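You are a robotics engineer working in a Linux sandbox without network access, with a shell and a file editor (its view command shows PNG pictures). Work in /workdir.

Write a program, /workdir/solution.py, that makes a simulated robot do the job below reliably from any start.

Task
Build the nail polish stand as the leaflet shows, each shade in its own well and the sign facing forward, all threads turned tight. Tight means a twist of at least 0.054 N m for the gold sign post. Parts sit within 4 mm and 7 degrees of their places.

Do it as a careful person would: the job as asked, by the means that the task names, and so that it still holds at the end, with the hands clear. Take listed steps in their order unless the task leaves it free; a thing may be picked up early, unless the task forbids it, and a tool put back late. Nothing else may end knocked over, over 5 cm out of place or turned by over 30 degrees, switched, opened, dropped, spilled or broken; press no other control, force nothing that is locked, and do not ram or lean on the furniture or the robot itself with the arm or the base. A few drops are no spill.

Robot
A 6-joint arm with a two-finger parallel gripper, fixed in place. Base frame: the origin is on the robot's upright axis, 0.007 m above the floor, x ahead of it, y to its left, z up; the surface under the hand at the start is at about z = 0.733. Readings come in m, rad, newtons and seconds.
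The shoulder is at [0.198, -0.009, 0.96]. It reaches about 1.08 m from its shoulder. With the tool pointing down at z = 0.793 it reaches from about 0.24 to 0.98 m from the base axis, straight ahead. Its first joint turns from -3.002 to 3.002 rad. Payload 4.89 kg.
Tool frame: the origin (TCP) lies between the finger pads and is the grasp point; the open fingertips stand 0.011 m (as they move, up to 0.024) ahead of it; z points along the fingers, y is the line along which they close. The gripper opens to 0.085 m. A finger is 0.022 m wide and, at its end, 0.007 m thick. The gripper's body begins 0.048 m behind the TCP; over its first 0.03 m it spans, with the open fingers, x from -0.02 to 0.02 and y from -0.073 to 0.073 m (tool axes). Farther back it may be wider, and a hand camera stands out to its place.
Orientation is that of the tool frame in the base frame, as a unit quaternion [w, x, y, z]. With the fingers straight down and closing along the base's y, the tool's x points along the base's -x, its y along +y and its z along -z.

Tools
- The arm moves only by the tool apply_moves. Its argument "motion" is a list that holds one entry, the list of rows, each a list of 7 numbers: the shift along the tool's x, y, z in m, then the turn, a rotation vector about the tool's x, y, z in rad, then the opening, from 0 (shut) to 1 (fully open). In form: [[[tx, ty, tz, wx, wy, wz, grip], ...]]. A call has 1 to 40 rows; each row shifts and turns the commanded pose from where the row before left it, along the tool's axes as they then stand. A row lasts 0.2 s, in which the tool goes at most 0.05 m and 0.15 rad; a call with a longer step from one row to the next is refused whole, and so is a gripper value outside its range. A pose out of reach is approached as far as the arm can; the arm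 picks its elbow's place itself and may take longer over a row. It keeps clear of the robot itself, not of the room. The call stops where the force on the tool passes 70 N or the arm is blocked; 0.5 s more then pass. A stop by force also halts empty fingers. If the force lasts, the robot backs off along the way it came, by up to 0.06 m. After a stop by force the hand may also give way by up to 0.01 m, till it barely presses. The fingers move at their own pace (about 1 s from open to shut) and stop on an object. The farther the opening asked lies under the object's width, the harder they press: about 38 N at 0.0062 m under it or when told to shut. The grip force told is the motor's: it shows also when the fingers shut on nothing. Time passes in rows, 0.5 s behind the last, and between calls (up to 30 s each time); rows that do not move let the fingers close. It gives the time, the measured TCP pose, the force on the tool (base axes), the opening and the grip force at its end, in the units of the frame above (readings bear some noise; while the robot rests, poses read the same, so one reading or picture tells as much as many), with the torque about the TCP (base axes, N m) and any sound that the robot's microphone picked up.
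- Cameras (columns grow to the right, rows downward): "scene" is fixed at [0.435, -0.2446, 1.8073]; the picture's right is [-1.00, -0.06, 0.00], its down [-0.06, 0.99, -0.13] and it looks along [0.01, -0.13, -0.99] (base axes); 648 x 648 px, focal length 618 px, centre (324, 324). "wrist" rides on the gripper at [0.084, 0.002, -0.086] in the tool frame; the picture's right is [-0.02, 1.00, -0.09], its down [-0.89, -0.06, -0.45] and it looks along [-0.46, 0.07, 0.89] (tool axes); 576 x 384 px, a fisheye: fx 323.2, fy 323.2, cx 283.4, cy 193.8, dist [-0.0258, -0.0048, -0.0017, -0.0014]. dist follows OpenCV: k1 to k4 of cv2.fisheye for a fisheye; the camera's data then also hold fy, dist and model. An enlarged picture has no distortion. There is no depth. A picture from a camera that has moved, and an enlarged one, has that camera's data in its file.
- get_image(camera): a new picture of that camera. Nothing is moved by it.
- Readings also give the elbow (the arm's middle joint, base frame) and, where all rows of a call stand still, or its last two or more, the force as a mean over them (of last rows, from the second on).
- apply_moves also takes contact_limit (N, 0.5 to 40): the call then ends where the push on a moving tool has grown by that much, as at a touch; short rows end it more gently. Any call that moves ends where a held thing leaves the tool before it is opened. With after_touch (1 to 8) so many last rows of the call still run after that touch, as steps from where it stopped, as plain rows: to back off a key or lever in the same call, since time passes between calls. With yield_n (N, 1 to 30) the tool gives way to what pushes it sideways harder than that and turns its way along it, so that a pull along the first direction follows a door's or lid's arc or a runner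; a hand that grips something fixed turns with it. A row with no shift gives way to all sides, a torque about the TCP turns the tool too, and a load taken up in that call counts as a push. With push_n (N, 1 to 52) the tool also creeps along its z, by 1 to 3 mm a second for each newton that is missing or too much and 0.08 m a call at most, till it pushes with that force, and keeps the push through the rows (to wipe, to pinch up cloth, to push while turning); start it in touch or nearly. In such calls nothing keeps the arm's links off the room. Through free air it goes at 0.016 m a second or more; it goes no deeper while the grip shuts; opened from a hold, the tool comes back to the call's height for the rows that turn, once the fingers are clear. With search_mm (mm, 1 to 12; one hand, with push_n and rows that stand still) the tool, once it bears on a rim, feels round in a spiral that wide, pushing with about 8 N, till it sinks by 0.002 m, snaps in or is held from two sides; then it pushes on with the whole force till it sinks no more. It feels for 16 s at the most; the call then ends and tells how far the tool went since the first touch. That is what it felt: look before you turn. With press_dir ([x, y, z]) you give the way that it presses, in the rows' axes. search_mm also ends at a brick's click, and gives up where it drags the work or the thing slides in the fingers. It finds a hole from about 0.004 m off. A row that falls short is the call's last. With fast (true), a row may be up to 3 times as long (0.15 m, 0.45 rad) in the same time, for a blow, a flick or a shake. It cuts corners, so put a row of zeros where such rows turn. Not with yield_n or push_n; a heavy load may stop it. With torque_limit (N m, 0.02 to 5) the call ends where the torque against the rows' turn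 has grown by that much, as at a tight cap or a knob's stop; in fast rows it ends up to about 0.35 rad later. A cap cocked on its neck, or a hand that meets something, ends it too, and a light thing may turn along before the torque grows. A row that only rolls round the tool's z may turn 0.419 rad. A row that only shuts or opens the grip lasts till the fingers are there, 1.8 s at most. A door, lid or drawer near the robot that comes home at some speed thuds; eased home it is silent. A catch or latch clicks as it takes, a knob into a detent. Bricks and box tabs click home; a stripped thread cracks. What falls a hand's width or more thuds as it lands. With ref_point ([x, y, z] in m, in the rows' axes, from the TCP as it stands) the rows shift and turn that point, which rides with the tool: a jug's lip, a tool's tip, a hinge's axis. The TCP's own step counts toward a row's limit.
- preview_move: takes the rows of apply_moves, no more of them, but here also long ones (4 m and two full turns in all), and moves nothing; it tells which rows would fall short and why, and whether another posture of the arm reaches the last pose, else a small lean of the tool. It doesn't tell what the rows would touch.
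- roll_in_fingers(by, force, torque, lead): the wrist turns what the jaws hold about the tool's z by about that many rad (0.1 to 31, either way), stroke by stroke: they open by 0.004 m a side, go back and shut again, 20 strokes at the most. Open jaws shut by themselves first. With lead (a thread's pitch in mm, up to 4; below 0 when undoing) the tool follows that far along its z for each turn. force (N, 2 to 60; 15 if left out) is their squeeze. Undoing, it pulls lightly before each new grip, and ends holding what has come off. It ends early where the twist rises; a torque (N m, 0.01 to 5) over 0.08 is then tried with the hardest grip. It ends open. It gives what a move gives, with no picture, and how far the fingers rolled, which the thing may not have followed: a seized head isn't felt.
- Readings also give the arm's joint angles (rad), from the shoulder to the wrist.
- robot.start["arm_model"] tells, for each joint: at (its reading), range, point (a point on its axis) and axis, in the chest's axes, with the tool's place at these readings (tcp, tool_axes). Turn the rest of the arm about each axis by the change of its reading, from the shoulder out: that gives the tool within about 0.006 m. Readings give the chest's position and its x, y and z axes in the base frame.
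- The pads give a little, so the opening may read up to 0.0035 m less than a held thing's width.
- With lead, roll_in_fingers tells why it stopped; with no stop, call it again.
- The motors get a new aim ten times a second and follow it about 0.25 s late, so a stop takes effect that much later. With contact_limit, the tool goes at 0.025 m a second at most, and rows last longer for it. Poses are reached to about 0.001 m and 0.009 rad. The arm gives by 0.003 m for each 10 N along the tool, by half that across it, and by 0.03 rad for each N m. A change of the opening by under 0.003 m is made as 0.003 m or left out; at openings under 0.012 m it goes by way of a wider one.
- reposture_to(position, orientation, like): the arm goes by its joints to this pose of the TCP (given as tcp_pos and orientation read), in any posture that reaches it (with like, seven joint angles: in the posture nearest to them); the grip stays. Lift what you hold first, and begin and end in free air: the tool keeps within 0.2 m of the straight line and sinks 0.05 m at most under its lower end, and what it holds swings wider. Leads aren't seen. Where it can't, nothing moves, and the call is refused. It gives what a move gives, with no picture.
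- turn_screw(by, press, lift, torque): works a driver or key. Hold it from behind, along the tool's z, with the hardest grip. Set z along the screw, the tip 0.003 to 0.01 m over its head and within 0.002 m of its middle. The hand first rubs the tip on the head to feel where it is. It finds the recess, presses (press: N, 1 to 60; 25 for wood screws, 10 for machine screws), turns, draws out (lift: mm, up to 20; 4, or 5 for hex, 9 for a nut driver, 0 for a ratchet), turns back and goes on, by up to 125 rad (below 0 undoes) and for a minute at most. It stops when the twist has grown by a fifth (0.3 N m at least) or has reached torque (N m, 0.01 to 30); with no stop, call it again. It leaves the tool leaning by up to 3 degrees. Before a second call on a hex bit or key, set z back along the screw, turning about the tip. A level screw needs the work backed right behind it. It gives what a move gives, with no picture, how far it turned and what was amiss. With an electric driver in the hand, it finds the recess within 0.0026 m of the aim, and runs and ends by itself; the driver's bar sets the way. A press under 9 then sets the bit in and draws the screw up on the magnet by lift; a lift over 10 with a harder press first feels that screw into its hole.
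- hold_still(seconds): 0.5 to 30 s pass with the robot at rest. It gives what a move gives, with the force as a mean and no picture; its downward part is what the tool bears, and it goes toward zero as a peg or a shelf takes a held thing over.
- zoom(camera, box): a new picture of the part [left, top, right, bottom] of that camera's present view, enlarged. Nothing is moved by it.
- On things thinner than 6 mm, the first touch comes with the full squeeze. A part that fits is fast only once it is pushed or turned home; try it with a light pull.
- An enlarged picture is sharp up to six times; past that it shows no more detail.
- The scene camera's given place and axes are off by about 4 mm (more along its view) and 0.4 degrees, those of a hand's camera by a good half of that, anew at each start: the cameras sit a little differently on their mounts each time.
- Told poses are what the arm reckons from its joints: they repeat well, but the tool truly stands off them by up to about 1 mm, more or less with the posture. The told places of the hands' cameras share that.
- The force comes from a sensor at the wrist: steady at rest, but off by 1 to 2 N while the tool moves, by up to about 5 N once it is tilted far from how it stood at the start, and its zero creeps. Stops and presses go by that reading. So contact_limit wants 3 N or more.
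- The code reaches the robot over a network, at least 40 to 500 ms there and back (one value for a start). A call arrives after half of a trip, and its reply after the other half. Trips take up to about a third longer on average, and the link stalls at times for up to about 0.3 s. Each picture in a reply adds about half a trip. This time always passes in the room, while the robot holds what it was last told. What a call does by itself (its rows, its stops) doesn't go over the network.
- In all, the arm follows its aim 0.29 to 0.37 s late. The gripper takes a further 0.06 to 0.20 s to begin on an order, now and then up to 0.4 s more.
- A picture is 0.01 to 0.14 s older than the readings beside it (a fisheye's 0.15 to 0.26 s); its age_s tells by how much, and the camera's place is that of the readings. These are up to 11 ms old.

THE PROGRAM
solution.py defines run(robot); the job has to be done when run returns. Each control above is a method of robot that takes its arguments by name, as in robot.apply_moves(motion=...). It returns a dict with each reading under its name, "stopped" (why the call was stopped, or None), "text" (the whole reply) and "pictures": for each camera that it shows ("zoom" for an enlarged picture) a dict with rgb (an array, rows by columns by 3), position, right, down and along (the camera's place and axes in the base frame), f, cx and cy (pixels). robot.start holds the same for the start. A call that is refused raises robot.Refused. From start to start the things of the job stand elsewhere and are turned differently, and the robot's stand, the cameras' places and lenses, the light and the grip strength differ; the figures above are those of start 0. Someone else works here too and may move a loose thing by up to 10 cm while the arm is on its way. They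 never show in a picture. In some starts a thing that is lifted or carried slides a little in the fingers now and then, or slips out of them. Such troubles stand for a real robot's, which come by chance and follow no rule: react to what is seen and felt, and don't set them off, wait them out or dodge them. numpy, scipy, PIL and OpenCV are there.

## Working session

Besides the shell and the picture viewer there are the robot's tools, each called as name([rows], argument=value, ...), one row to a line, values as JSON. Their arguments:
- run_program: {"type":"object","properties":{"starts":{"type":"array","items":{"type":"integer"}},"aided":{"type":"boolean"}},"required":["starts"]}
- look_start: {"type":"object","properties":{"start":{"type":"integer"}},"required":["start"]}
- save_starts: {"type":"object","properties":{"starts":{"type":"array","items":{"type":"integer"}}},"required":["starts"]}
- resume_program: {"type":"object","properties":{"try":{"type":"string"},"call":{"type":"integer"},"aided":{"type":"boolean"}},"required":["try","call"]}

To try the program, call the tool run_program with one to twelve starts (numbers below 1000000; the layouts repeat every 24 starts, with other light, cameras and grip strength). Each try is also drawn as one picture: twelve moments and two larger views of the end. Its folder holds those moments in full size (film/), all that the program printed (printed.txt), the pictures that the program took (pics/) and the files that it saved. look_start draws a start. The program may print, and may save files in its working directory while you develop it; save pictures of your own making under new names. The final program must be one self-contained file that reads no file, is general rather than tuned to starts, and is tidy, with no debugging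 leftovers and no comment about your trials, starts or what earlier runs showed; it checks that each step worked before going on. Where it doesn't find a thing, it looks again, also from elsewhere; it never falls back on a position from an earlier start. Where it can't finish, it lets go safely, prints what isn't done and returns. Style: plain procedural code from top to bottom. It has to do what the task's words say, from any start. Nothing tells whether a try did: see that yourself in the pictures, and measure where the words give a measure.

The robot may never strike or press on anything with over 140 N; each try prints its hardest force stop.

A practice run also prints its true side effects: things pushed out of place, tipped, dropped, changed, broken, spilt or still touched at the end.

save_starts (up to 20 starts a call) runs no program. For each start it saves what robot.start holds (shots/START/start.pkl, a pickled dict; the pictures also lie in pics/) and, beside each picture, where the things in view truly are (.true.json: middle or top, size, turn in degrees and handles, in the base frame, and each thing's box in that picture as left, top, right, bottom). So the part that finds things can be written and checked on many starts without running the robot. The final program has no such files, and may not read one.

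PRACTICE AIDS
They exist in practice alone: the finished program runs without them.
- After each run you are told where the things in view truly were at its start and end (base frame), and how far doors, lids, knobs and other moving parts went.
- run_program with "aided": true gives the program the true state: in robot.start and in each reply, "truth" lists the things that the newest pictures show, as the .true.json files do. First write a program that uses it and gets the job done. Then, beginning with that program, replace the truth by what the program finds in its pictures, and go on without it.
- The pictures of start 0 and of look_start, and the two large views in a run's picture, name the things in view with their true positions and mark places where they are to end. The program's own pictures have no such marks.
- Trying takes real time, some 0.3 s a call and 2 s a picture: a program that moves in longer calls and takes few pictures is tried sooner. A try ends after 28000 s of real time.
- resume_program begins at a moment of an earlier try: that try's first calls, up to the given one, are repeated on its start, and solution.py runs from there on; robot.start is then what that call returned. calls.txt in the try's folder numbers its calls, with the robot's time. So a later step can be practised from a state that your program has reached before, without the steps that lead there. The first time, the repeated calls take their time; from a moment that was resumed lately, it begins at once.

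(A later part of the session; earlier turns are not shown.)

```bash
cd /workdir && cat src/70_survey.py src/75_grasp.py
```

```text
# ---------------------------------------------------------------- taking stock

STOCK = dict(rail=3, post=2, side=2, bottle=12, sign=1)
TABLE = np.array([[-0.58, -0.33], [0.58, 0.3]])


def find_plate():
    """Find the base plate and calibrate the hand camera on it; returns the views of it."""
    build_shapes(0.965)
    level = SURFACE + size("plate_h") + size("mat_h")
    home = shifted(ARM["aim"], UP * (level + 0.35 - ARM["aim"][2, 3]))
    ARM["grip"] = 1.0
    glide(home)
    rough = [make_view(ARM["robot"].start["pictures"]["scene"])]
    for angle in (0, 0.6, -0.3, 1.2):
        frame = find_mat(rough, level)
        plate = dict(kind="plate", name="base plate", state="built", pose=frame)
        BENCH.update(mat=frame, plate=plate, parts=[plate], unseen=0.2)
        views = [shoot(outline_of(plate), 0.03)
                 for yaw, pitch in ((0, 0.25), (0, -0.3), (1.4, -0.2), (2.3, 0.2), (-1.2, -0.2), (-2.3, 0.2))
                 if look_at(frame[:3, 3], yaw, pitch, 0.36)]
        turned = dict(plate, pose=frame @ level_pose([0, 0, 0], np.pi))
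        for part in (plate, turned):
            part["match"] = fit(part, views, [0.05, 0.05, 0.02, 0, 0, 0.2], [0.03, 0.02, 0.012])
        fit_lens([plate], views, [0.012, 0.008, 0.004, 0.002])
        for part in (plate, turned):
            part["match"] = fit(part, views, [0.01, 0.01, 0.01, 0, 0, 0.05], [0.006, 0.003, 0.002])
        plate.update(max(plate, turned, key=lambda part: part["match"]))
        log("plate", plate["match"], plate["pose"][:3, 3], BENCH["scale"])  # dev
        if plate["match"] > SURE:
            BENCH.update(mat=plate["pose"], parts=[plate, dict(kind="mat", state="fixed", pose=plate["pose"])])
            return views
        pivot = level_pose(ARM["root"], angle) @ pose(-ARM["root"])
        fly(pivot @ home if reachable(pivot @ home) else home)
        rough = [shoot_window(np.array([0, -0.1]), 1.0),
                 make_view(ARM["robot"].get_image(camera="scene")["pictures"]["scene"])]
        ARM["lens"] = np.eye(4)
        build_shapes(0.965)
    raise RuntimeError("the base plate was not found")


def calibrate(views):
    """Refine the camera's mounting and the kit's size on all the parts found so far."""
    fit_lens(parts_being("built", "loose"), views, [0.006, 0.004, 0.003, 0.002])
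    BENCH["mat"] = parts_of("mat")[0]["pose"] = BENCH["plate"]["pose"]


def place_leaflet(view, corners):
    """Work out from the corners of its view from above where the leaflet stands."""
    eye, rays = view["pose"][:3, 3], rays_through(view, corners)
    rays /= -rays[:, 2:]
    low = eye + rays[:2] * (eye[2] - table_height() - 0.015)
    high = eye + rays[2:] * length(low[1] - low[0]) / length(rays[2] - rays[3])
    slope = np.arcsin(unit(high.mean(axis=0) - low.mean(axis=0))[2])
    foot = level_pose(low.mean(axis=0), heading(low[1] - low[0] + high[0] - high[1]))
    BENCH["back"] = foot @ pose([0, -0.01, -0.015])
    BENCH["parts"].append(dict(kind="leaflet", state="fixed", pose=BENCH["back"] @ pose(axes=turn([slope, 0, 0]))))
    log("leaflet", six(inverse(BENCH["mat"]) @ BENCH["back"]), np.degrees(slope))  # dev


def read_leaflet():
    """The shades as the leaflet orders them, row by row from the front left."""
    for x, y in ((0.05, 0.33), (0.2, 0.35), (-0.12, 0.35), (0.05, 0.45), (-0.3, 0.35), (0.35, 0.35)):
        for view in overviews([(x, y, 0, -0.3)]):
            misfit, _, corners = read_key(view)
            if misfit < 0.9:
                tangents = (corners - view["centre"]) / view["f"]
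                view = shoot_window(tangents.mean(axis=0), 0.8 * np.ptp(tangents, axis=0).max())
                misfit, names, corners = read_key(view)
                if misfit < 0.5:
                    place_leaflet(view, corners)
                    log(misfit, names)  # dev
                    return names
    raise RuntimeError("the leaflet could not be read")


def gather(kind, count, views, corners):
    """Parts of a kind in a piece of the table; doubtful ones get a closer look."""
    chosen = spot(kind, count, views, *corners, BENCH["parts"])
    for part in chosen:
        settle(part, views, bodies(BENCH["parts"]), 5)
    log("  spot", kind, count, [round(part["match"], 2) for part in chosen])  # dev
    for part in chosen:
        if part["match"] < SURE and sum(each["match"] > SURE for each in chosen) < count:
            closer = close_views(part)
            views += closer
            settle(part, closer if len(closer) > 1 else views, bodies(BENCH["parts"]), 5)
            log("  closer", round(part["match"], 2), loc(part))  # dev
    return [part for part in best_apart(chosen, BENCH["parts"], count) if part["match"] > 0.53]


def forget(part):
    BENCH["parts"] = [each for each in BENCH["parts"] if each is not part]


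def review(views):
    """Refit the loose parts that the views show, and forget those that are gone."""
    for part in parts_being("loose"):
        shown = [view for view in views if project(view, outline_of(part))[1].mean() > 0.8]
        if len(shown) > 2 and settle(part, shown, bodies(BENCH["parts"], part)) < 0.45:
            log("  gone", part["name"], part["match"])  # dev
            forget(part)


def name_bottles(views):
    """Tell the bottles' shades: all against the palette at first, later by their known colours."""
    fresh = [bottle for bottle in parts_of("bottle") if bottle["name"] == "bottle"]
    colours = np.array([colour_of(bottle, views) for bottle in fresh]).reshape(-1, 3)
    if len(fresh) == len(SHADES):
        BENCH["colours"] = {shade + " bottle": colour for shade, colour in zip(name_shades(colours)[0], colours)}
    names = sorted(set(BENCH["colours"]) - {bottle["name"] for bottle in parts_of("bottle")})
    known = np.array([BENCH["colours"][name] for name in names]).reshape(-1, 3)
    for row, column in zip(*linear_sum_assignment((np.log((colours[:, None] + 8) / (known + 8)) ** 2).sum(axis=-1))):
        fresh[row]["name"] = names[column]
        log("  named", names[column], colours[row], known[column])  # dev


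def take_stock(views, corners):
    """Find every missing part: in this piece of the table at first, then all over it."""
    for turned in (0.6, -0.6, None):
        review(views)
        missing = []
        for kind, count in STOCK.items():
            count -= len(parts_of(kind))
            found = gather(kind, count, views, corners) if count else []
            BENCH["parts"] += found
            for part in found: log("  found", kind, round(part["match"], 2), loc(part), middle_of(part), part["pose"][2, :3].round(2))  # dev
            missing += [kind] * (count - len(found))
            if found and kind in ("rail", "sign") and not BENCH["colours"]:
                calibrate(views)
        if not missing:
            for part in parts_being("loose"):
                sunk = ground(middle_of(part)[None])[0] - outline_of(part)[:, 2].min()
                part["pose"] = shifted(part["pose"], UP * sunk * (abs(sunk) < 2.5 * MM))
            name_bottles(views)
            BENCH["unseen"] = 0.05
            return
        if turned:
            views, corners = views + overviews(stations_all_over(turned)), TABLE
    raise RuntimeError("not found: " + ", ".join(missing))


def find_again(part):
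    """Take stock anew round a part that is not where it was thought to be."""
    log("FIND AGAIN", part["name"], loc(part))  # dev
    forget(part)
    BENCH["unseen"] = 0.2
    stations = stations_round(middle_of(part))
    views = overviews(stations)
    fall = outline_of(part)[:, 2].min() - table_height()
    below = [dict(part, pose=shifted(part["pose"], -UP * drop)) for drop in np.arange(0, max(fall, 0) + 0.005, 0.01)]
    for guess in below:
        settle(guess, views, bodies(BENCH["parts"]))
    log("  below", [round(guess["match"], 2) for guess in below])  # dev
    best = max(below, key=lambda guess: guess["match"])
    if best["match"] > 0.7:
        BENCH["parts"].append(best)
    take_stock(views, np.array(stations[0][:2]) + [[-0.25], [0.25]])


def move_stand(frame):
    """Carry the base plate and all that is built on it to a new pose."""
    change = frame @ inverse(BENCH["plate"]["pose"])
    for part in parts_being("built"):
        part["pose"] = change @ part["pose"]


def fit_stand(views, reaches=(0.012, 0.006, 0.003, 0.002), shifts=((0, 0, 0),)):
    """Refit all that is built so far as one shape; returns whether it was found."""
    edges, solids = [], []
    for part in parts_being("built"):
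        local = inverse(BENCH["plate"]["pose"]) @ part["pose"]
        edges.append(BENCH["edges"][part["kind"]] @ local[:3, :3].T)
        edges[-1][:, 0] += local[:3, 3]
        solids.append(BENCH["solids"][part["kind"]].copy())
        solids[-1][:, :3] = carry(local, solids[-1][:, :3])
    BENCH["edges"]["stand"], BENCH["solids"]["stand"] = np.concatenate(edges), np.concatenate(solids)
    stands = [dict(kind="stand", pose=shifted(BENCH["plate"]["pose"], shift)) for shift in shifts]
    for stand in stands:
        stand["match"] = fit(stand, views, [0.03, 0.03, 0.0003, 0, 0, 0.2], reaches,
                             bodies(parts_being("loose", "fixed")))
    stand = max(stands, key=lambda each: each["match"])
    log("  stand", views[0]["n"], round(stand["match"], 2), six(inverse(BENCH["plate"]["pose"]) @ stand["pose"]))  # dev
    if stand["match"] > 0.55:
        move_stand(stand["pose"])
    return stand["match"] > 0.55


def find_stand():
    """Look for the stand from all sides, also where it may have been moved to."""
    BENCH["unseen"] = 0.2
    views = overviews(stations_round(BENCH["plate"]["pose"][:3, 3]))
    BENCH["unseen"] = 0.05
    ticks = np.linspace(-0.09, 0.09, 5)
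    if not (fit_stand(views) or fit_stand(views, (0.03, 0.03, 0.02, 0.012, 0.006, 0.003),
                                          [(x, y, 0) for x in ticks for y in ticks])):
        raise RuntimeError("the stand was not found again")


# ------------------------------------------------------------ choosing a grasp

def grips(kind, upright):
    """Where a part can be held: point, closing directions, width, depth of the fingertips, cost."""
    k, quarter = KIT, np.pi / 2
    along_x, along_y, around = [quarter, -quarter], [0, np.pi], np.arange(24) * np.pi / 12
    face, board = (k["sign_front"] + k["sign_back"]) / 2, k["sign_back"] - k["sign_front"]
    if upright:
        return dict(
            post=[((0, 0, k["post_h"] - 22), around, 2 * k["post_r"], 8, 0)],
            bottle=[((0, 0, k["neck_h"] + 12), around, 2 * k["cap_r"], 8, 0)],
            side=[((0, y, z), [yaw], 2 * k["side_w"], 8, cost + 0.3 * (yaw < 0))
                  for y, z, cost in ((8, 46, 0), (2, 58, 0.4), (40, 80, 0.6)) for yaw in along_x],
            rail=[((x, 0, 11), along_y, 2 * k["rail_y"], 8, abs(x) / 50) for x in (0, -22, 22, -44, 44)],
            sign=[((x, face, k["sign_h"] - 24), along_y, board, 8, abs(x) / 50) for x in (0, -25, 25)])[kind]
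    return dict(
        post=[((0, 0, z), along_x, 2 * k["post_r"], 5.2, abs(z - 115) / 60) for z in (115, 140, 90)],
        bottle=[((0, 0, k["neck_h"] + 17), along_x, 2 * k["cap_r"], 9, 0),
                ((0, 0, k["body_h"] - 8), along_x, 2 * k["body_r"], 9, 0.3),
                ((0, 0, k["body_h"] / 2), along_x, 2 * k["body_r"], 9, 0.4)],
        side=[((0, row * k["step_l"], k["first_h"] + (row + 1) * k["step_h"] + 9), along_y, 2 * k["tab_l"], 1.7,
               0.3 * abs(row)) for row in (0, 1)],
        rail=[],
        sign=[((x, 0, k["socket_h"] - 6), along_x, 2 * k["socket_r"], 5.5, 0)
              for x in (-k["stud_x"], k["stud_x"])])[kind]


def grasps_on(part):
    """Every grasp of a part as it rests, with its pose in the tool frame before and after closing.

    A standing sign that is far off can be taken askew: it tips into line as the jaws shut."""
    upward, metres = part["pose"][2, :3], BENCH["scale"] * MM
    up = np.sign(upward) * (np.abs(upward) == np.abs(upward).max())
    tips = np.arange(-5, 6) * 0.15 if part["kind"] == "sign" and up[2] > 0 else [0.0]
    found = []
    for point, yaws, width, depth, cost in grips(part["kind"], up[2] > 0):
        point, width = np.array(point) * metres, width * metres
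        closings = [hand_axes(yaw)[:, 1] for yaw in yaws if abs(hand_axes(yaw)[:, 1] @ up) < 0.01]
        for closing, pitch, tip in product(closings, np.arange(-7, 8) * 0.15, tips):
            axes = np.column_stack([np.cross(up, closing), closing, -up]) @ turn([0, pitch, 0])
            corner, nose = [axes @ [-11 * MM * share, 0, fingertip(width)]
                            for share in (np.sign(pitch), np.clip(pitch / 0.6, -1, 1))]
            hold = inverse(pose(point - nose - up * (depth * metres + up @ (corner - nose)), axes))
            pivot = point + 8 * MM * up
            found.append(dict(hold=hold, take=hold @ pose(pivot, turn([tip, 0, 0])) @ pose(-pivot),
                              width=width, across=width + 0.04 * abs(tip),
                              cost=cost + abs(pitch) + 2 * abs(tip) + 0.5 * (tip != 0)))
    return found


def awkwardness(part, frame, hold, width):
    """How tight it is to bring the open hand down round a part at this pose; infinite if too tight."""
    tool = frame @ inverse(hold)
    if tool[2, 2] > -0.45 or not (reachable(tool) and reachable(shifted(tool, UP * 0.07))):
        return np.inf
    hand = carry(tool, hand_points(round(width / MM)))
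    floors = parts_of("mat", "plate")
    if room(hand, bodies([dict(part, pose=frame)] + floors), 0.004) < 0.7 * MM:
        return np.inf
    joints = posture(tool)
    others = bodies(parts_of("leaflet", *STOCK), part)
    gap = min(min(room(hand + UP * rise, others, 0.015) for rise in (0, 0.015, 0.04)),
              room(hand, bodies(parts_of("leaflet"))) - 0.015,
              arm_room(tool, joined([others, bodies(floors)])) - 0.005)
    if gap < 1.5 * MM:
        return np.inf
    # Other people's things stand at the back of the table, in line with the leaflet.
    rear = carry(inverse(BENCH["back"]), hand)
    trespass = max(0, np.minimum(rear[:, 1], 0.09 - rear[:, 2]).max())
    return (1.5 * MM / gap - 0.1 + 0.01 * joints["roll"] ** 2 + 0.3 * (abs(joints["roll"]) > 2.85)
            + 8 * max(0, joints["stretch"] - 0.96) + 3 * max(0, 0.36 - joints["stretch"])
            + 0.3 * joints["skew"] + 40 * trespass)


def plan_move(part, seats, lean, doubt):
    """The easiest grasp that takes a part to one of these poses, the tool leaning no more than lean there.

    doubt stirs the grasps' order, so that one that has failed is not tried for ever."""
    best, known = dict(total=np.inf), {}
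    chance = np.random.default_rng(doubt)
    grasps = [dict(grasp, cost=grasp["cost"] + 0.1 * doubt * chance.random()) for grasp in grasps_on(part)]
    for grasp in sorted(grasps, key=lambda grasp: grasp["cost"]):
        if grasp["cost"] >= best["total"]:
            break
        ends = [seat for seat in seats if seat[2, :3] @ grasp["hold"][2, :3] < -np.cos(lean)]
        if not ends:
            continue
        cost, width = min((awkwardness(part, part["pose"], grasp["take"], grasp["across"] + spare) + worry,
                           grasp["across"] + spare) for spare, worry in ((0.016, 0), (0.009, 0.1), (0.005, 0.4)))
        for seat in ends if grasp["cost"] + cost < best["total"] else []:
            key = tuple((seat @ inverse(grasp["hold"])).round(4).ravel())
            if key not in known:
                known[key] = awkwardness(part, seat, grasp["hold"], grasp["width"] + 0.007)
            if grasp["cost"] + cost + known[key] < best["total"]:
                best = dict(grasp, total=grasp["cost"] + cost + known[key], open=width, part=part, seat=seat)
    return best


def alike(kind, frame):
    """The poses in which a part looks the same as in this one."""
    count = 24 if kind in ROUND else 2 if kind == "rail" else 1
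    return [frame @ level_pose([0, 0, 0], 2 * np.pi * step / count) for step in range(count)]


def free_places(part, axes, yaws):
    """For each yaw, the roomiest poses on the mat or plate for a part that rests with these axes."""
    rest, obstacles, places = resting(part["kind"], axes), bodies(BENCH["parts"], part), []
    spots = carry(BENCH["mat"], [(x, y, 0) for x in np.arange(-0.33, 0.34, 0.03)
                                 for y in np.arange(-0.13, 0.1, 0.03)])
    spots[:, 2] = ground(spots)
    for yaw in yaws:
        points, ranked = outline_of(dict(part, pose=level_pose([0, 0, 0], yaw) @ rest))[::3], []
        for spot in spots[spots[:, 2] < BENCH["mat"][2, 3] + MM]:
            taller = [column[obstacles[0][:, 2, 3] > spot[2]] for column in obstacles]
            gap = room(spot + points, taller, 0.07)
            if gap > 0.012 and np.ptp(ground(spot + points + 0.01 * unit(points * [1, 1, 0]))) < MM:
                joints = posture(pose(spot, hand_axes(0)))
                strain = 0.1 * abs(joints["radius"] - 0.55) + 0.1 * max(0, -1.5 - joints["waist"])
                ranked.append((gap - strain, tuple(spot)))
        chosen = []
        for _, spot in sorted(ranked, reverse=True):
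            if len(chosen) < 4 and all(length(np.subtract(spot, other)) > 0.1 for other in chosen):
                chosen.append(spot)
        places += [level_pose(spot, yaw) @ rest for spot in chosen]
    return places


def plan_upright(part, seat, doubt):
    """How to take a part straight to its seat, or else to stand it up in a free place."""
    kind = part["kind"]
    stands = kind not in ("post", "side")
    plan = dict(plan_move(part, alike(kind, seat), 0.5 if stands else 1.05, doubt), final=True)
    if plan["total"] == np.inf and stands:
        places = free_places(part, np.eye(3), [0] if kind in ROUND else np.arange(12) * np.pi / 6)
        plan = plan_move(part, [each for place in places for each in alike(kind, place)], 0.9, doubt)
        plan = dict(plan, total=plan["total"] + 3, final=False)
    return plan


def next_move(part, seat, doubt):
    """How to take a part toward its seat; one that lies badly is first laid down elsewhere."""
    plan, lying = plan_upright(part, seat, doubt), part["pose"]
    if plan["total"] < np.inf:
        return plan
    rest = max(resting_poses(part["kind"]), key=lambda rest: rest[2, :3] @ lying[2, :3])
    toward = heading(ARM["root"] - BENCH["mat"][:3, 3]) - heading(rest[:3, 2])
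    for aside in sorted(np.arange(-6, 7) * 0.45, key=abs):
        for place in free_places(part, rest[:3, :3], [toward + aside]):
            shift = plan_move(part, [place], 1.05, doubt)
            if shift["total"] < np.inf:
                part["pose"] = place
                onward = plan_upright(part, seat, 0)
                part["pose"] = lying
                if onward["total"] < np.inf:
                    return dict(shift, total=shift["total"] + 6, final=False)
    return plan
```

```bash
cd /workdir && cat src/80_handle.py src/90_build.py exp/hook.py exp/e6.py exp/drop.py
```

```text
# --------------------------------------------------------------- handling parts

def strayed(part, frame):
    """The farthest that any point of a part lies from where this pose would put it."""
    points = BENCH["edges"][part["kind"]][:, 0] * (UP if part["kind"] in ROUND else 1)
    return np.linalg.norm(carry(part["pose"], points) - carry(frame, points), axis=1).max()


def confirm(part, views, freedom, slack, leans=(0,)):
    """Refit a part if the views show it about where it should be; returns whether they do."""
    guesses = [dict(part, pose=part["pose"] @ pose(axes=turn([lean, 0, 0]))) for lean in leans]
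    for guess in guesses:
        guess["match"] = fit(guess, views, freedom, (0.006, 0.003, 0.002), bodies(BENCH["parts"], part),
                             pose(middle_of(part)))
    seen = max(guesses, key=lambda guess: guess["match"])
    log("  glance", part["name"], views[0]["n"], round(seen["match"], 2), six(inverse(part["pose"]) @ seen["pose"]))  # dev
    there = seen["match"] > 0.5 and strayed(seen, part["pose"]) < slack
    if there:
        part.update(seen)
    return there


def still_there(part):
    return confirm(part, [shoot(outline_of(part), 0.012)], [0.01, 0.01, 0, 0, 0, 0.05], 4 * MM)


def measure_hold():
    """Fit the held part's pose in the fingers; returns whether it is still held.

    A slide has to show clearly to be believed, and so has the turn of a thin part, seen edge on."""
    part = ARM["held"]
    if not part:
        return False
    view, others = shoot(outline_of(part), 0.012), bodies(BENCH["parts"], part)
    guesses = [([x, 0, z], 0, 0.0005, 0) for x in (0, -0.004, 0.004) for z in (0, 0.003, 0.006, 0.01)]
    guesses += [([0, 0, z], tip, 0.05, 0.1 if ARM["span"] < 0.008 else 0.02)
                for z in (0, 0.008) for tip in (0, -0.1, 0.1, -0.25, 0.25)]
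    best = -np.inf
    for slide, tip, play, doubt in guesses:
        seen = dict(part, pose=view["tool"] @ pose(slide, turn([0, tip, 0])) @ ARM["hold"])
        seen["match"] = fit(seen, [view], [0.003, 0.001, 0.003, 0.01, play, 0.01], (0.004, 0.002, 0.001),
                            others, view["tool"])
        score = seen["match"] - doubt - min(0.04, 15 * strayed(seen, view["tool"] @ ARM["hold"]))
        if score > best:
            best = score
            part.update(seen)
    log("  hold", view["n"], round(part["match"], 2), six(inverse(view["tool"]) @ part["pose"] @ inverse(ARM["hold"])), ARM["width"])  # dev
    ARM["hold"] = inverse(view["tool"]) @ part["pose"]
    return True


def reach_for(part, plan):
    """Bring the open fingers round a part, looking on the way; returns whether it is between them."""
    ARM["grip"] = plan["open"] / JAW
    if not (fly(above(part["pose"] @ inverse(plan["take"]), plan["open"])) and still_there(part)):
        return False
    tool = part["pose"] @ inverse(plan["take"])
    reply = send(line(ARM["aim"], above(tool)) + line(above(tool), tool), contact_limit=5)
    if reply["stopped"]: log("  touched", six(inverse(tool) @ ARM["tool"]), reply["wrist_force"])  # dev
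    blocked = reply["stopped"] and ARM["tool"][2, 3] > tool[2, 3] + 3 * MM
    return not blocked and still_there(part)


def pick(part, plan):
    """Take a part by the planned grasp; returns whether it is in the hand."""
    if not reach_for(part, plan):
        return False
    ARM.update(span=plan["width"], origin=part["pose"])
    set_jaws(0)
    log("  shut", ARM["width"], plan["width"], ARM["reply"]["wrist_force"])  # dev
    if gripping():
        ARM.update(held=part, hold=inverse(ARM["tool"]) @ part["pose"] @ inverse(plan["take"]) @ plan["hold"])
        lifted = shifted(ARM["aim"], UP * 0.015)
        send(line(ARM["aim"], lifted, 0.005) + line(lifted, shifted(lifted, UP * 0.015), 0.01))
    return measure_hold()


def let_go():
    """Open the jaws a little and rise clear."""
    ARM["held"] = None
    set_jaws(max(ARM["span"] + 0.007, ARM["width"] + 0.006 * (ARM["grip"] == 0)))
    lifted = shifted(ARM["aim"], UP * 0.03)
    send(line(ARM["aim"], lifted, 0.008) + line(lifted, above(lifted)))


def line_up(part, frame, feet):
    """Bring the held part to a pose, correcting until its feet (points of it) stand true."""
    glide(frame @ inverse(ARM["hold"]), 0.008)
    for attempt in range(4):
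        misses = (carry(frame, feet) - carry(part["pose"], feet)) * [1, 1, 0]
        log("    miss", (misses[:, :2] @ frame[:2, :2] / MM).round(2).ravel())  # dev
        if not ARM["held"] or np.linalg.norm(misses, axis=1).max() < (0.55 + 0.1 * attempt) * MM:
            break
        spin = turn_vector(frame[:3, :3] @ part["pose"][:3, :3].T) * UP * (len(feet) > 1)
        send([pose(ARM["aim"][:3, 3] + 0.6 * misses.mean(axis=0), turn(0.6 * spin) @ ARM["aim"][:3, :3])])


def press_down(part, seat):
    """Lower the held part straight down until it bears."""
    glide(shifted(ARM["aim"], UP * (seat[2, 3] - 2.5 * MM - part["pose"][2, 3])), 0.002, 2, contact_limit=5)
    log("    pressed", six(inverse(seat) @ part["pose"]), ARM["reply"]["wrist_force"], bool(ARM["reply"]["stopped"]))  # dev


def feel_in():
    """Let the held part feel its way from the rim that it bears on into the hole."""
    ARM["trust"] = 0
    send([], 2, push_n=8, search_mm=4, press_dir=(-ARM["tool"][2, :3]).tolist())
    send([])


def set_down(part, place):
    """Put the held part on the bench; returns whether it got there."""
    if not (fly(shifted(place, UP * 0.03) @ inverse(ARM["hold"])) and measure_hold()):
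        return False
    glide(shifted(place, UP * 0.008) @ inverse(ARM["hold"]), 0.008)
    if ARM["held"]:
        press_down(part, place)
    if not ARM["held"]:
        return False
    part["pose"] = place
    return True


def put_back():
    """Set the held part down where it came from, or else upright in a free place."""
    part = ARM["held"]
    for place in [ARM["origin"]] + free_places(part, np.eye(3), np.arange(6) * np.pi / 3):
        if ARM["held"] and awkwardness(part, place, ARM["hold"], ARM["span"] + 0.007) < np.inf:
            if set_down(part, place):
                break


def twist(angle, torque):
    """Grip the post anew and turn it slowly; returns whether it resisted with this torque."""
    set_jaws(ARM["span"] + 0.008)
    if posture(ARM["tool"])["roll"] > 2.4:
        glide(ARM["aim"] @ level_pose([0, 0, 0], -1.5))
    set_jaws(0)
    if not gripping():
        return False
    before, t0 = ARM["tool"], ARM["reply"]["ft_torque"]  # dev
    reply = send([ARM["aim"] @ level_pose([0, 0, 0], roll) for roll in np.arange(0.015, angle, 0.015)], 0,
                 torque_limit=torque)
    log("    twist", torque, turn_vector(before[:3, :3].T @ ARM["tool"][:3, :3])[2], bool(reply["stopped"]), t0, reply["ft_torque"])  # dev
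    return "torque" in (reply["stopped"] or "")


def screw_tight():
    """Run the post between the fingers down its stud and twist it home; returns whether it is tight."""
    ARM["held"] = None
    for _ in range(3):
        reply = note(ARM["robot"].roll_in_fingers(by=25, force=4, torque=0.025, lead=0.8))
        ARM.update(aim=ARM["tool"], trust=1, grip=ARM["width"] / JAW)
        if reply["stopped"]:
            break
    # The plate lies loose and turns along under a hard twist, so the last turns are short.
    return any(twist(0.4, 1.4 * TIGHT) and (twist(0.15, 1.85 * TIGHT) or twist(0.09, 1.4 * TIGHT))
               for _ in range(6))


# ------------------------------------------------------------------- building

def list_steps(order):
    """The leaflet's steps: which part goes where on the plate, its feet, and how deep they go in."""
    steps, centre, ends = [], np.zeros((1, 3)), np.array([[-1], [1]])
    hands, rows = ((-1, "left"), (1, "right")), ("front", "middle", "back")
    treads = size("first_h") - size("slot_h") + size("step_h") * np.arange(3)

    def add(label, name, place, feet, depth):
        steps.append(dict(label=label, name=name, place=pose(place), feet=feet, depth=depth))

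    for end, hand in hands:
        add(f"{hand} post", "post", [end * size("stud_x"), size("stud_y"), 0], centre, size("stud_h"))
    for end, hand in hands:
        add(f"{hand} side", "side", [end * size("slot_x"), size("slot_y"), -size("slot_h")],
            ends * [0, size("tongue_l"), 0], size("slot_h"))
    for row in range(3):
        add(f"{rows[row]} rail", "rail", [0, well_place(row, 0)[1], treads[row]],
            ends * [size("slot_x"), 0, 0], size("tab_h"))
    for row in (2, 1, 0):
        for column in range(4):
            name = order[4 * row + column] + " bottle"
            add(name, name, [*well_place(row, column), treads[row] + size("rail_h") - size("well_h")],
                centre, size("well_h"))
    add("sign", "sign", [0, size("stud_y"), size("post_h")], ends * [size("stud_x"), 0, 0],
        size("pin_h") - size("post_h"))
    return steps


def seat_of(step, rise=0.0):
    return shifted(BENCH["plate"]["pose"] @ step["place"], UP * rise)


def sight_seat(step):
    """Refit the stand in a picture of a step's place; returns whether it is there."""
    return fit_stand([shoot(carry(seat_of(step, step["depth"]), step["feet"]), 0.06)])


def gaps_under(part, step):
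    """How far each foot of a part stands above its seat."""
    return carry(part["pose"], step["feet"])[:, 2] - seat_of(step)[2, 3]


def insert(part, step):
    """Carry the held part to its place on the stand; returns whether it is far enough in to be let go."""
    depth = step["depth"]
    if not (fly(seat_of(step, depth + 0.045) @ inverse(ARM["hold"])) and measure_hold()):
        return False
    if not sight_seat(step):
        find_stand()
        if not (ARM["held"] and fly(seat_of(step, depth + 0.045) @ inverse(ARM["hold"])) and measure_hold()):
            return False
    glide(seat_of(step, depth + 0.012) @ inverse(ARM["hold"]))
    for attempt in range(6):
        if not measure_hold():
            return False
        sight_seat(step)
        aside = 0.7 * MM * np.sqrt(max(0, attempt - 1)) * turn(UP * 2.4 * attempt)[0]
        line_up(part, shifted(seat_of(step, depth + 2.5 * MM), aside), step["feet"])
        if ARM["held"]:
            press_down(part, seat_of(step))
        if ARM["held"] and gaps_under(part, step).min() > 0.6 * depth and part["kind"] not in ("rail", "sign"):
            feel_in()
        if not measure_hold():
            return False
        gaps = gaps_under(part, step)
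        log("    gaps", (gaps / MM).round(1))  # dev
        if gaps.max() < 0.6 * depth:
            dev_seated(part, step)  # dev
            return True
        # A part that holds fast under a light pull is in, but cocked, and settles once it is free.
        if glide(shifted(ARM["aim"], UP * (depth + 6 * MM - gaps.min())), 0.004, contact_limit=6)["stopped"]:
            log("  STUCK", ARM["reply"]["stopped"])  # dev
            return bool(ARM["held"])
    return False


def fasten(post, seat):
    """Screw a post that is set on its stud tight, taking it anew if it is not held along its axis."""
    if ARM["hold"][2, 2] > -np.cos(0.02) or length(carry(inverse(post["pose"]), ARM["tool"][:3, 3])[:2]) > 1.5 * MM:
        log("  REGRASP", six(ARM["hold"]))  # dev
        post["pose"] = shifted(seat, UP * (post["pose"][2, 3] - seat[2, 3]))
        let_go()
        plan = plan_move(post, [post["pose"]], 0.05, 0)
        if plan["total"] == np.inf or not reach_for(post, plan):
            return False
    return screw_tight()


def seated(part, step):
    """Whether pictures show a part in its place, upright or leaning in its play; if so, it is built."""
    part["pose"] = seat_of(step)
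    for closer in (False, True):
        views = close_views(part) if closer else [shoot(outline_of(part), 0.04)]
        fit_stand(views)
        part["pose"] = seat_of(step)
        if confirm(part, views, [0.002] * 3 + [0.03] * 3, 6 * MM, (0, 0.055)):
            misses = carry(part["pose"], step["feet"]) - carry(seat_of(step), step["feet"])
            if np.linalg.norm(misses, axis=1).max() < 2.8 * MM:
                part.update(state="built", pose=seat_of(step))
                return True
    return False


def build_in(step):
    """Do one step of the leaflet, starting over where a part was moved or has slipped."""
    for attempt in range(10):
        parts = [part for part in parts_being("loose") if part["name"] == step["name"]]
        in_the_way = [part for part in parts
                      if beyond("plate", carry(inverse(BENCH["plate"]["pose"]), outline_of(part))).min() < 0]
        plan = min((next_move(part, seat_of(step), attempt) for part in in_the_way or parts),
                   key=lambda each: each["total"])
        if plan["total"] == np.inf:
            raise RuntimeError(f"the {step['name']} lies where the hand cannot take it")
        part, final = plan["part"], plan["final"]
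        log("STEP", step["label"], attempt, loc(part), final, "cost %.2f total %.2f spare %.3f" % (plan["cost"], plan["total"], plan["open"] - plan["width"]), "" if final else loc(dict(pose=plan["seat"])))  # dev
        if final:
            step["place"] = inverse(BENCH["plate"]["pose"]) @ plan["seat"]
        done = pick(part, plan) and (insert(part, step) if final else set_down(part, plan["seat"]))
        if done and final and part["kind"] == "post":
            done = fasten(part, seat_of(step))
        if ARM["held"] and not done:
            put_back()
        let_go()
        if done and final and seated(part, step):
            return
        if final or not done or not still_there(part):
            find_again(part)
    raise RuntimeError(f"the {step['name']} would not go into its place")


def withdraw():
    """Put back whatever is still held and lift the hand clear."""
    if ARM["held"]:
        put_back()
        let_go()
    glide(drawn_in(shifted(ARM["aim"], UP * max(0.0, SURFACE + 0.38 - ARM["aim"][2, 3]))))


def run(robot):
    robot = Proxy(robot)  # dev
    wake(robot)
    BENCH.update(colours={})
    steps = [dict(label="the whole stand")]
    try:
        views = find_plate()
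        order = read_leaflet()
        views += overviews(stations_all_over(0.0))
        calibrate(views)
        take_stock(views, TABLE)
        BENCH["order"] = order; save("stock")  # dev
        steps = list_steps(order)
        steps = dev_steps(steps)  # dev
        while steps:
            build_in(steps[0])
            steps.pop(0)
            save("step")  # dev
    except (RuntimeError, ValueError, robot.Refused) as trouble:
        log(traceback.format_exc())  # dev
        print(f"Stopped: {trouble}. Not done: " + ", ".join(step["label"] for step in steps))
    withdraw()
    if not steps:
        print("The stand is built.")


# ---- dev only
import pickle, time, os, glob, traceback, copy
np.set_printoptions(suppress=True,linewidth=200,precision=4)
T0=time.time();DEV=dict(n=0,nv=0,log=None)
def log(*a):
    if DEV['log'] is None: DEV['log']=open('log.txt','a')
    print('[%d %.0fs]'%(DEV['n'],ARM['reply']['time_s']),*a,file=DEV['log'],flush=True)
class Proxy:
    def __init__(s,r): s.r=r;s.start=r.start;s.Refused=r.Refused
    def __getattr__(s,k):
        f=getattr(s.r,k)
        def g(**kw):
            DEV['n']+=1;r=f(**kw)
            if k not in('zoom','get_image','preview_move') and ((r['stopped'] and not ('contact_limit' in kw or 'torque_limit' in kw)) or 'sound' in r['text'] or 'hear' in r['text'] or 'reach' in r['text'] or k!='apply_moves' or 'search_mm' in kw):
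                log(k,{a:b for a,b in kw.items() if a!='motion'},'|'.join(l for l in r['text'].split('\n') if not l.startswith(('time_s','tcp_pos','orient','joint','elbow','chest','grasp_f'))))
            return r
        return g
def pack(v):
    v=dict(v);v['rgb']=cv2.imencode('.jpg',v['rgb'].astype(np.uint8),[cv2.IMWRITE_JPEG_QUALITY,98,cv2.IMWRITE_JPEG_SAMPLING_FACTOR,cv2.IMWRITE_JPEG_SAMPLING_FACTOR_444])[1];return v
def state(): return ({k:v for k,v in ARM.items() if k!='robot'},{k:v for k,v in BENCH.items() if k not in('edges','solids')})
def save(tag):
    log('SAVE',tag,'real %.0f cpu %.0f'%(time.time()-T0,time.process_time()));pickle.dump(state()+(dict(DEV,log=None),),open('state_%d.pkl'%DEV['n'],'wb'))
def restore(robot,path):
    a,b,d=pickle.load(open(path,'rb'));ARM.update(a);BENCH.update(b);DEV.update(d);ARM['robot']=robot;build_shapes(BENCH['scale']);note(robot.start)
_sw=shoot_window
def shoot_window(m,h):
    v=_sw(m,h);os.makedirs('views',exist_ok=True)
    pickle.dump(dict(pack(v),parts=copy.deepcopy(BENCH.get('parts')),scale=BENCH['scale']),open('views/%d.pkl'%DEV['n'],'wb'));v['n']=DEV['n'];return v
def loc(p): return (carry(inverse(BENCH['plate']['pose']),p['pose'][:3,3])*1000).round(1)
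def six(F): return np.r_[(F[:3,3]*1000).round(2),(turn_vector(F[:3,:3])*1000).round(1)]
def dev_steps(steps): return steps
def dev_seated(part,step): pass

def run(robot):
    robot=Proxy(robot);restore(robot,'/workdir/runs/024_start27/state_76.pkl')
    steps=list_steps(BENCH['order']);step=steps[0]
    plan=min((next_move(p,seat_of(step),0) for p in parts_of('post')),key=lambda e:e['total']);part=plan['part']
    step["place"] = inverse(BENCH["plate"]["pose"]) @ plan["seat"]
    pick(part,plan);insert(part,step);ARM['held']=None
    for _ in range(3):
        reply = note(ARM["robot"].roll_in_fingers(by=25, force=4, torque=0.025, lead=0.8))
        ARM.update(aim=ARM["tool"], trust=1, grip=ARM["width"] / JAW)
        if reply["stopped"]: break
    send([]);sight_seat(step)
    for torque,push,rate in ((.076,8,.015),(.1,8,.008),(.15,8,.008),(.2,8,.008),(.3,20,.008),(.45,30,.008)):
        set_jaws(ARM["span"] + 0.008)
        if posture(ARM["tool"])["roll"] > 2.4: glide(ARM["aim"] @ level_pose([0, 0, 0], -1.5))
        set_jaws(0);b=ARM['tool'];ARM['trust']=0
        r=send([],6,push_n=push);log('PUSHED',six(inverse(b)@ARM['tool']),r['wrist_force'],r['ft_torque'],r['stopped'])
        r=send([ARM["aim"] @ level_pose([0, 0, 0], rate*k) for k in range(1,36 if rate>.01 else 20)],0,torque_limit=torque,push_n=push)
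        log('TWIST',torque,six(inverse(b)@ARM['tool']),r['wrist_force'],r['ft_torque'],r['stopped'],r['text'].split('\n')[-2:])
        set_jaws(ARM["span"] + 0.008);log('OPEN',six(inverse(b)@ARM['tool']));sight_seat(step)
    let_go();seated(part,step)

# forced drops, to exercise the recovery
DROP=dict(rng=None,done=set(),p=dict(post=1,side=1,rail=1,bottle=.45,sign=1))
_ga=Proxy.__getattr__
def _ga2(s,k):
    g=_ga(s,k)
    if k!='apply_moves': return g
    def h(**kw):
        rows=kw['motion'][0];p=ARM['held']
        if DROP['rng'] is None: DROP['rng']=np.random.default_rng(int(s.start['pictures']['scene']['rgb'].sum()))
        if p and len(kw)==1 and len(rows)>18 and DROP['label'] not in DROP['done']:
            DROP['done'].add(DROP['label'])
            if DROP['rng'].random()<DROP['p'][p['kind']]:
                k=int(DROP['rng'].uniform(.25,.62)*len(rows));o=(ARM['width']+.012)/JAW
                log('FORCED DROP',k,len(rows))
                r=g(motion=[rows[:k]+[q[:6]+[o] for q in rows[k:k+2]]+[[0]*6+[o]]*2+[[0]*7]])
                return dict(r,stopped='the held thing left the tool')
        return g(**kw)
    return h
Proxy.__getattr__=_ga2
_bi=build_in
def build_in(step):
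    DROP['label']=step['label']
    try: _bi(step)
    except RuntimeError as e:
        log('GAVE UP',step['label'],e);save('fail')
        if 'bottle' not in step['label']: raise
        if 'not found' in str(e):
            for k in STOCK: STOCK[k]=len(parts_of(k))
```

```bash
cd /workdir && cat runs/025_start27/log.txt | cut -c1-330 | tail -50; cat ed.py; cat lg; ls runs | tail -30
```

```text
[78 171s]   glance post 78 0.89 [ 0.16  0.3   0.   -0.   -0.    0.2 ]
[80 175s]   glance post 80 0.91 [ 0.01 -0.18  0.   -0.    0.   -0.2 ]
[81 178s]   shut 0.0141 0.013813056917132362 [-1.2, -0.3, 0.1]
[83 181s]   hold 83 0.93 [ 0.07 -0.63 -0.13 -5.3  -0.   -0.  ] 0.0141
[86 191s]   hold 86 0.9 [-0.03 -0.08 -0.06  0.8  -0.    0.  ] 0.0141
[87 191s]   stand 87 0.84 [ 0.23 -0.25  0.   -0.    0.    0.5 ]
[89 194s]   hold 89 0.89 [-0.05  0.01  0.06 -0.1  -0.    0.  ] 0.0141
[90 194s]   stand 90 0.83 [-0.53  0.23 -0.01 -0.   -0.   -0.2 ]
[91 197s]     miss [-0.98  0.36]
[92 199s]     miss [ 0.14 -0.36]
[93 201s]     pressed [-0.58 -0.18  3.84 -2.7   0.6   1.  ] [-1.4, -0.2, -0.4] True
[94 201s]   hold 94 0.9 [-0.06  0.02  0.09  0.7  -0.    0.  ] 0.0141
[94 201s]     gaps [3.7]
[95 201s] roll_in_fingers {'by': 25, 'force': 4, 'torque': 0.025, 'lead': 0.8} wrist_force: [-1.9, -0.3, -0.4]|mean force: [-1.88, -0.15, -0.59]|ft_torque: [0.05, -0.28, -0.02]|grip_width: 0.0211|fingers rolled: 15.184|strokes: 6
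[96 261s] roll_in_fingers {'by': 25, 'force': 4, 'torque': 0.025, 'lead': 0.8} wrist_force: [-0.8, -0.7, -0.8]|mean force: [-0.88, -0.62, -0.94]|ft_torque: [0.09, -0.12, 0.0]|grip_width: 0.0205|fingers rolled: 4.904|strokes: 4|stopped: the twist at the wrist rose to the torque asked for
[98 300s]   stand 98 0.9 [ 0.88  1.62 -0.    0.    0.    6.2 ]
[101 306s] PUSHED [-0.06  0.13 -0.    0.   -0.   -2.8 ] [-1.8, 1.1, 7.6] [0.14, -0.13, 0.02] None
[102 313s] TWIST 0.076 [ -0.15   0.71  -0.11  -4.8    0.9  367.6 ] [-1.5, 0.3, -0.2] [-0.04, -0.11, -0.04] stopped in row 26: the torque grew by the amount asked; the commanded pose is now the measured one ['chest axes: [[1.0, 0.0, 0.0001], [0.0, 1.0, 0.0], [-0.0001, 0.0, 1.0]]', 'stopped in row 26: the torque grew by the amount
[103 316s] OPEN [ -0.15   0.71  -0.11  -4.8    0.9  367.6 ]
[104 316s]   stand 104 0.87 [-1.33  0.35 -0.   -0.   -0.   -8.3 ]
[107 321s] PUSHED [-0.    0.14 -0.   -0.   -0.   -1.8 ] [-1.9, 2.1, 9.5] [0.1, -0.07, 0.01] None
[108 323s] TWIST 0.1 [-0.15  0.28 -0.   -2.6   1.1   6.3 ] [-1.2, -0.4, -0.7] [-0.07, -0.21, -0.04] stopped in row 4: the torque grew by the amount asked; the commanded pose is now the measured one ['chest axes: [[1.0, 0.0, 0.0], [0.0, 1.0, 0.0], [0.0, 0.0, 1.0]]', 'stopped in row 4: the torque grew by the amount asked; the comm
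[109 324s] OPEN [-0.15  0.28 -0.   -2.6   1.1   6.3 ]
[110 324s]   stand 110 0.87 [-0.65 -0.04 -0.   -0.   -0.   -6.  ]
[113 330s] PUSHED [-0.08  0.21 -0.    0.    0.   -0.8 ] [-2.0, 1.7, 7.3] [0.08, -0.14, -0.01] None
[114 332s] TWIST 0.15 [-0.22  0.21 -0.   -1.8  -0.8   6.3 ] [-0.8, -0.4, -0.1] [-0.03, -0.17, -0.08] stopped in row 4: the torque grew by the amount asked; the commanded pose is now the measured one ['chest axes: [[1.0, 0.0, 0.0], [0.0, 1.0, 0.0], [0.0, 0.0, 1.0]]', 'stopped in row 4: the torque grew by the amount asked; the com
[115 334s] OPEN [-0.22  0.21 -0.   -1.8  -0.8   6.3 ]
[116 334s]   stand 116 0.86 [ -1.06   0.05  -0.    -0.    -0.   -10.4 ]
[119 340s] PUSHED [-0.07  0.21  0.    2.6  -1.1  -2.6 ] [-1.6, 1.4, 7.9] [0.11, -0.11, -0.02] None
[120 341s] TWIST 0.2 [-0.08  0.35  0.    0.8  -1.8  10.  ] [-1.0, -0.2, -0.5] [-0.03, -0.17, -0.03] stopped in row 5: the torque grew by the amount asked; the commanded pose is now the measured one ['chest axes: [[1.0, 0.0, 0.0], [0.0, 1.0, 0.0], [0.0, 0.0, 1.0]]', 'stopped in row 5: the torque grew by the amount asked; the comm
[121 343s] OPEN [-0.08  0.35  0.    0.8  -1.8  10.  ]
[122 343s]   stand 122 0.86 [-0.44 -0.72 -0.   -0.   -0.   -7.3 ]
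[125 349s] PUSHED [ 0.07  0.5  -0.1   1.1   2.6  -0.  ] [-2.6, 3.2, 19.6] [0.26, -0.06, -0.07] None
[126 350s] TWIST 0.3 [-0.15  0.99 -0.1  -1.8  -0.8   8.9 ] [-1.1, -0.2, 0.4] [-0.03, -0.16, 0.02] stopped in row 4: the torque grew by the amount asked; the commanded pose is now the measured one ['chest axes: [[1.0, 0.0, 0.0], [0.0, 1.0, 0.0], [0.0, 0.0, 1.0]]', 'stopped in row 4: the torque grew by the amount asked; the comman
[127 352s] OPEN [-0.15  0.99 -0.1  -1.8  -0.8   8.9 ]
[128 352s]   stand 128 0.85 [-0.84  0.63 -0.   -0.   -0.   -4.7 ]
[131 358s] PUSHED [-0.35  0.5   0.3   1.1   2.6   0.  ] [-3.1, 5.4, 29.8] [0.3, 0.04, -0.06] None
[132 364s] TWIST 0.45 [ -0.7    1.27   0.8   -0.6   -9.1  140.5 ] [-3.3, 2.7, 29.1] [0.19, 0.16, 0.34] None ['chest position: [-0.0005, 0.0005, 0.96]', 'chest axes: [[1.0, 0.0, 0.0005], [0.0, 1.0, -0.0006], [-0.0005, 0.0006, 1.0]]']
[133 366s] OPEN [ -0.41   2.4    0.6   -6.2  -11.3  140.4 ]
[134 366s]   stand 134 0.76 [-1.7   1.99 -0.   -0.   -0.   -5.8 ]
[137 372s]   stand 137 0.9 [ 0.41  0.47 -0.01 -0.    0.    5.5 ]
[137 372s]   glance post 137 0.9 [-0.22  0.39  0.49  0.4   0.4   0.1 ]
import os,glob;os.chdir('/workdir')
def sub(a,b):
    hits=[p for p in sorted(glob.glob('src/*.py')) if a in open(p).read()]
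    assert len(hits)==1 and open(hits[0]).read().count(a)==1,(hits,a)
    s=open(hits[0]).read();open(hits[0],'w').write(s.replace(a,b))
def fn(name,text):
    import re
    for p in sorted(glob.glob('src/*.py')):
        s=open(p).read();m=re.search(r'^def %s\(.*?(?=\n\n\n|\n*\Z)'%name,s,re.S|re.M)
        if m: open(p,'w').write(s[:m.start()]+text.strip('\n')+s[m.end():]);return
    raise KeyError(name)
#!/bin/bash
cat $(ls -d /workdir/runs/*_start$1 /workdir/runs/*_start$1_* 2>/dev/null | sort | tail -1)/log.txt
010_start17
010_start2
010_start20
010_start22
010_start23
010_start4
010_start9
011_start4
012_start0
012_start17
013_start0
014_start0
015_start0
016_start0
017_start0
018_start0
019_start0
019_start4
020_start0
020_start4
021_start4
022_start1
022_start17
023_start32
023_start33
023_start39
023_start40
024_start27
024_start29
025_start27
```

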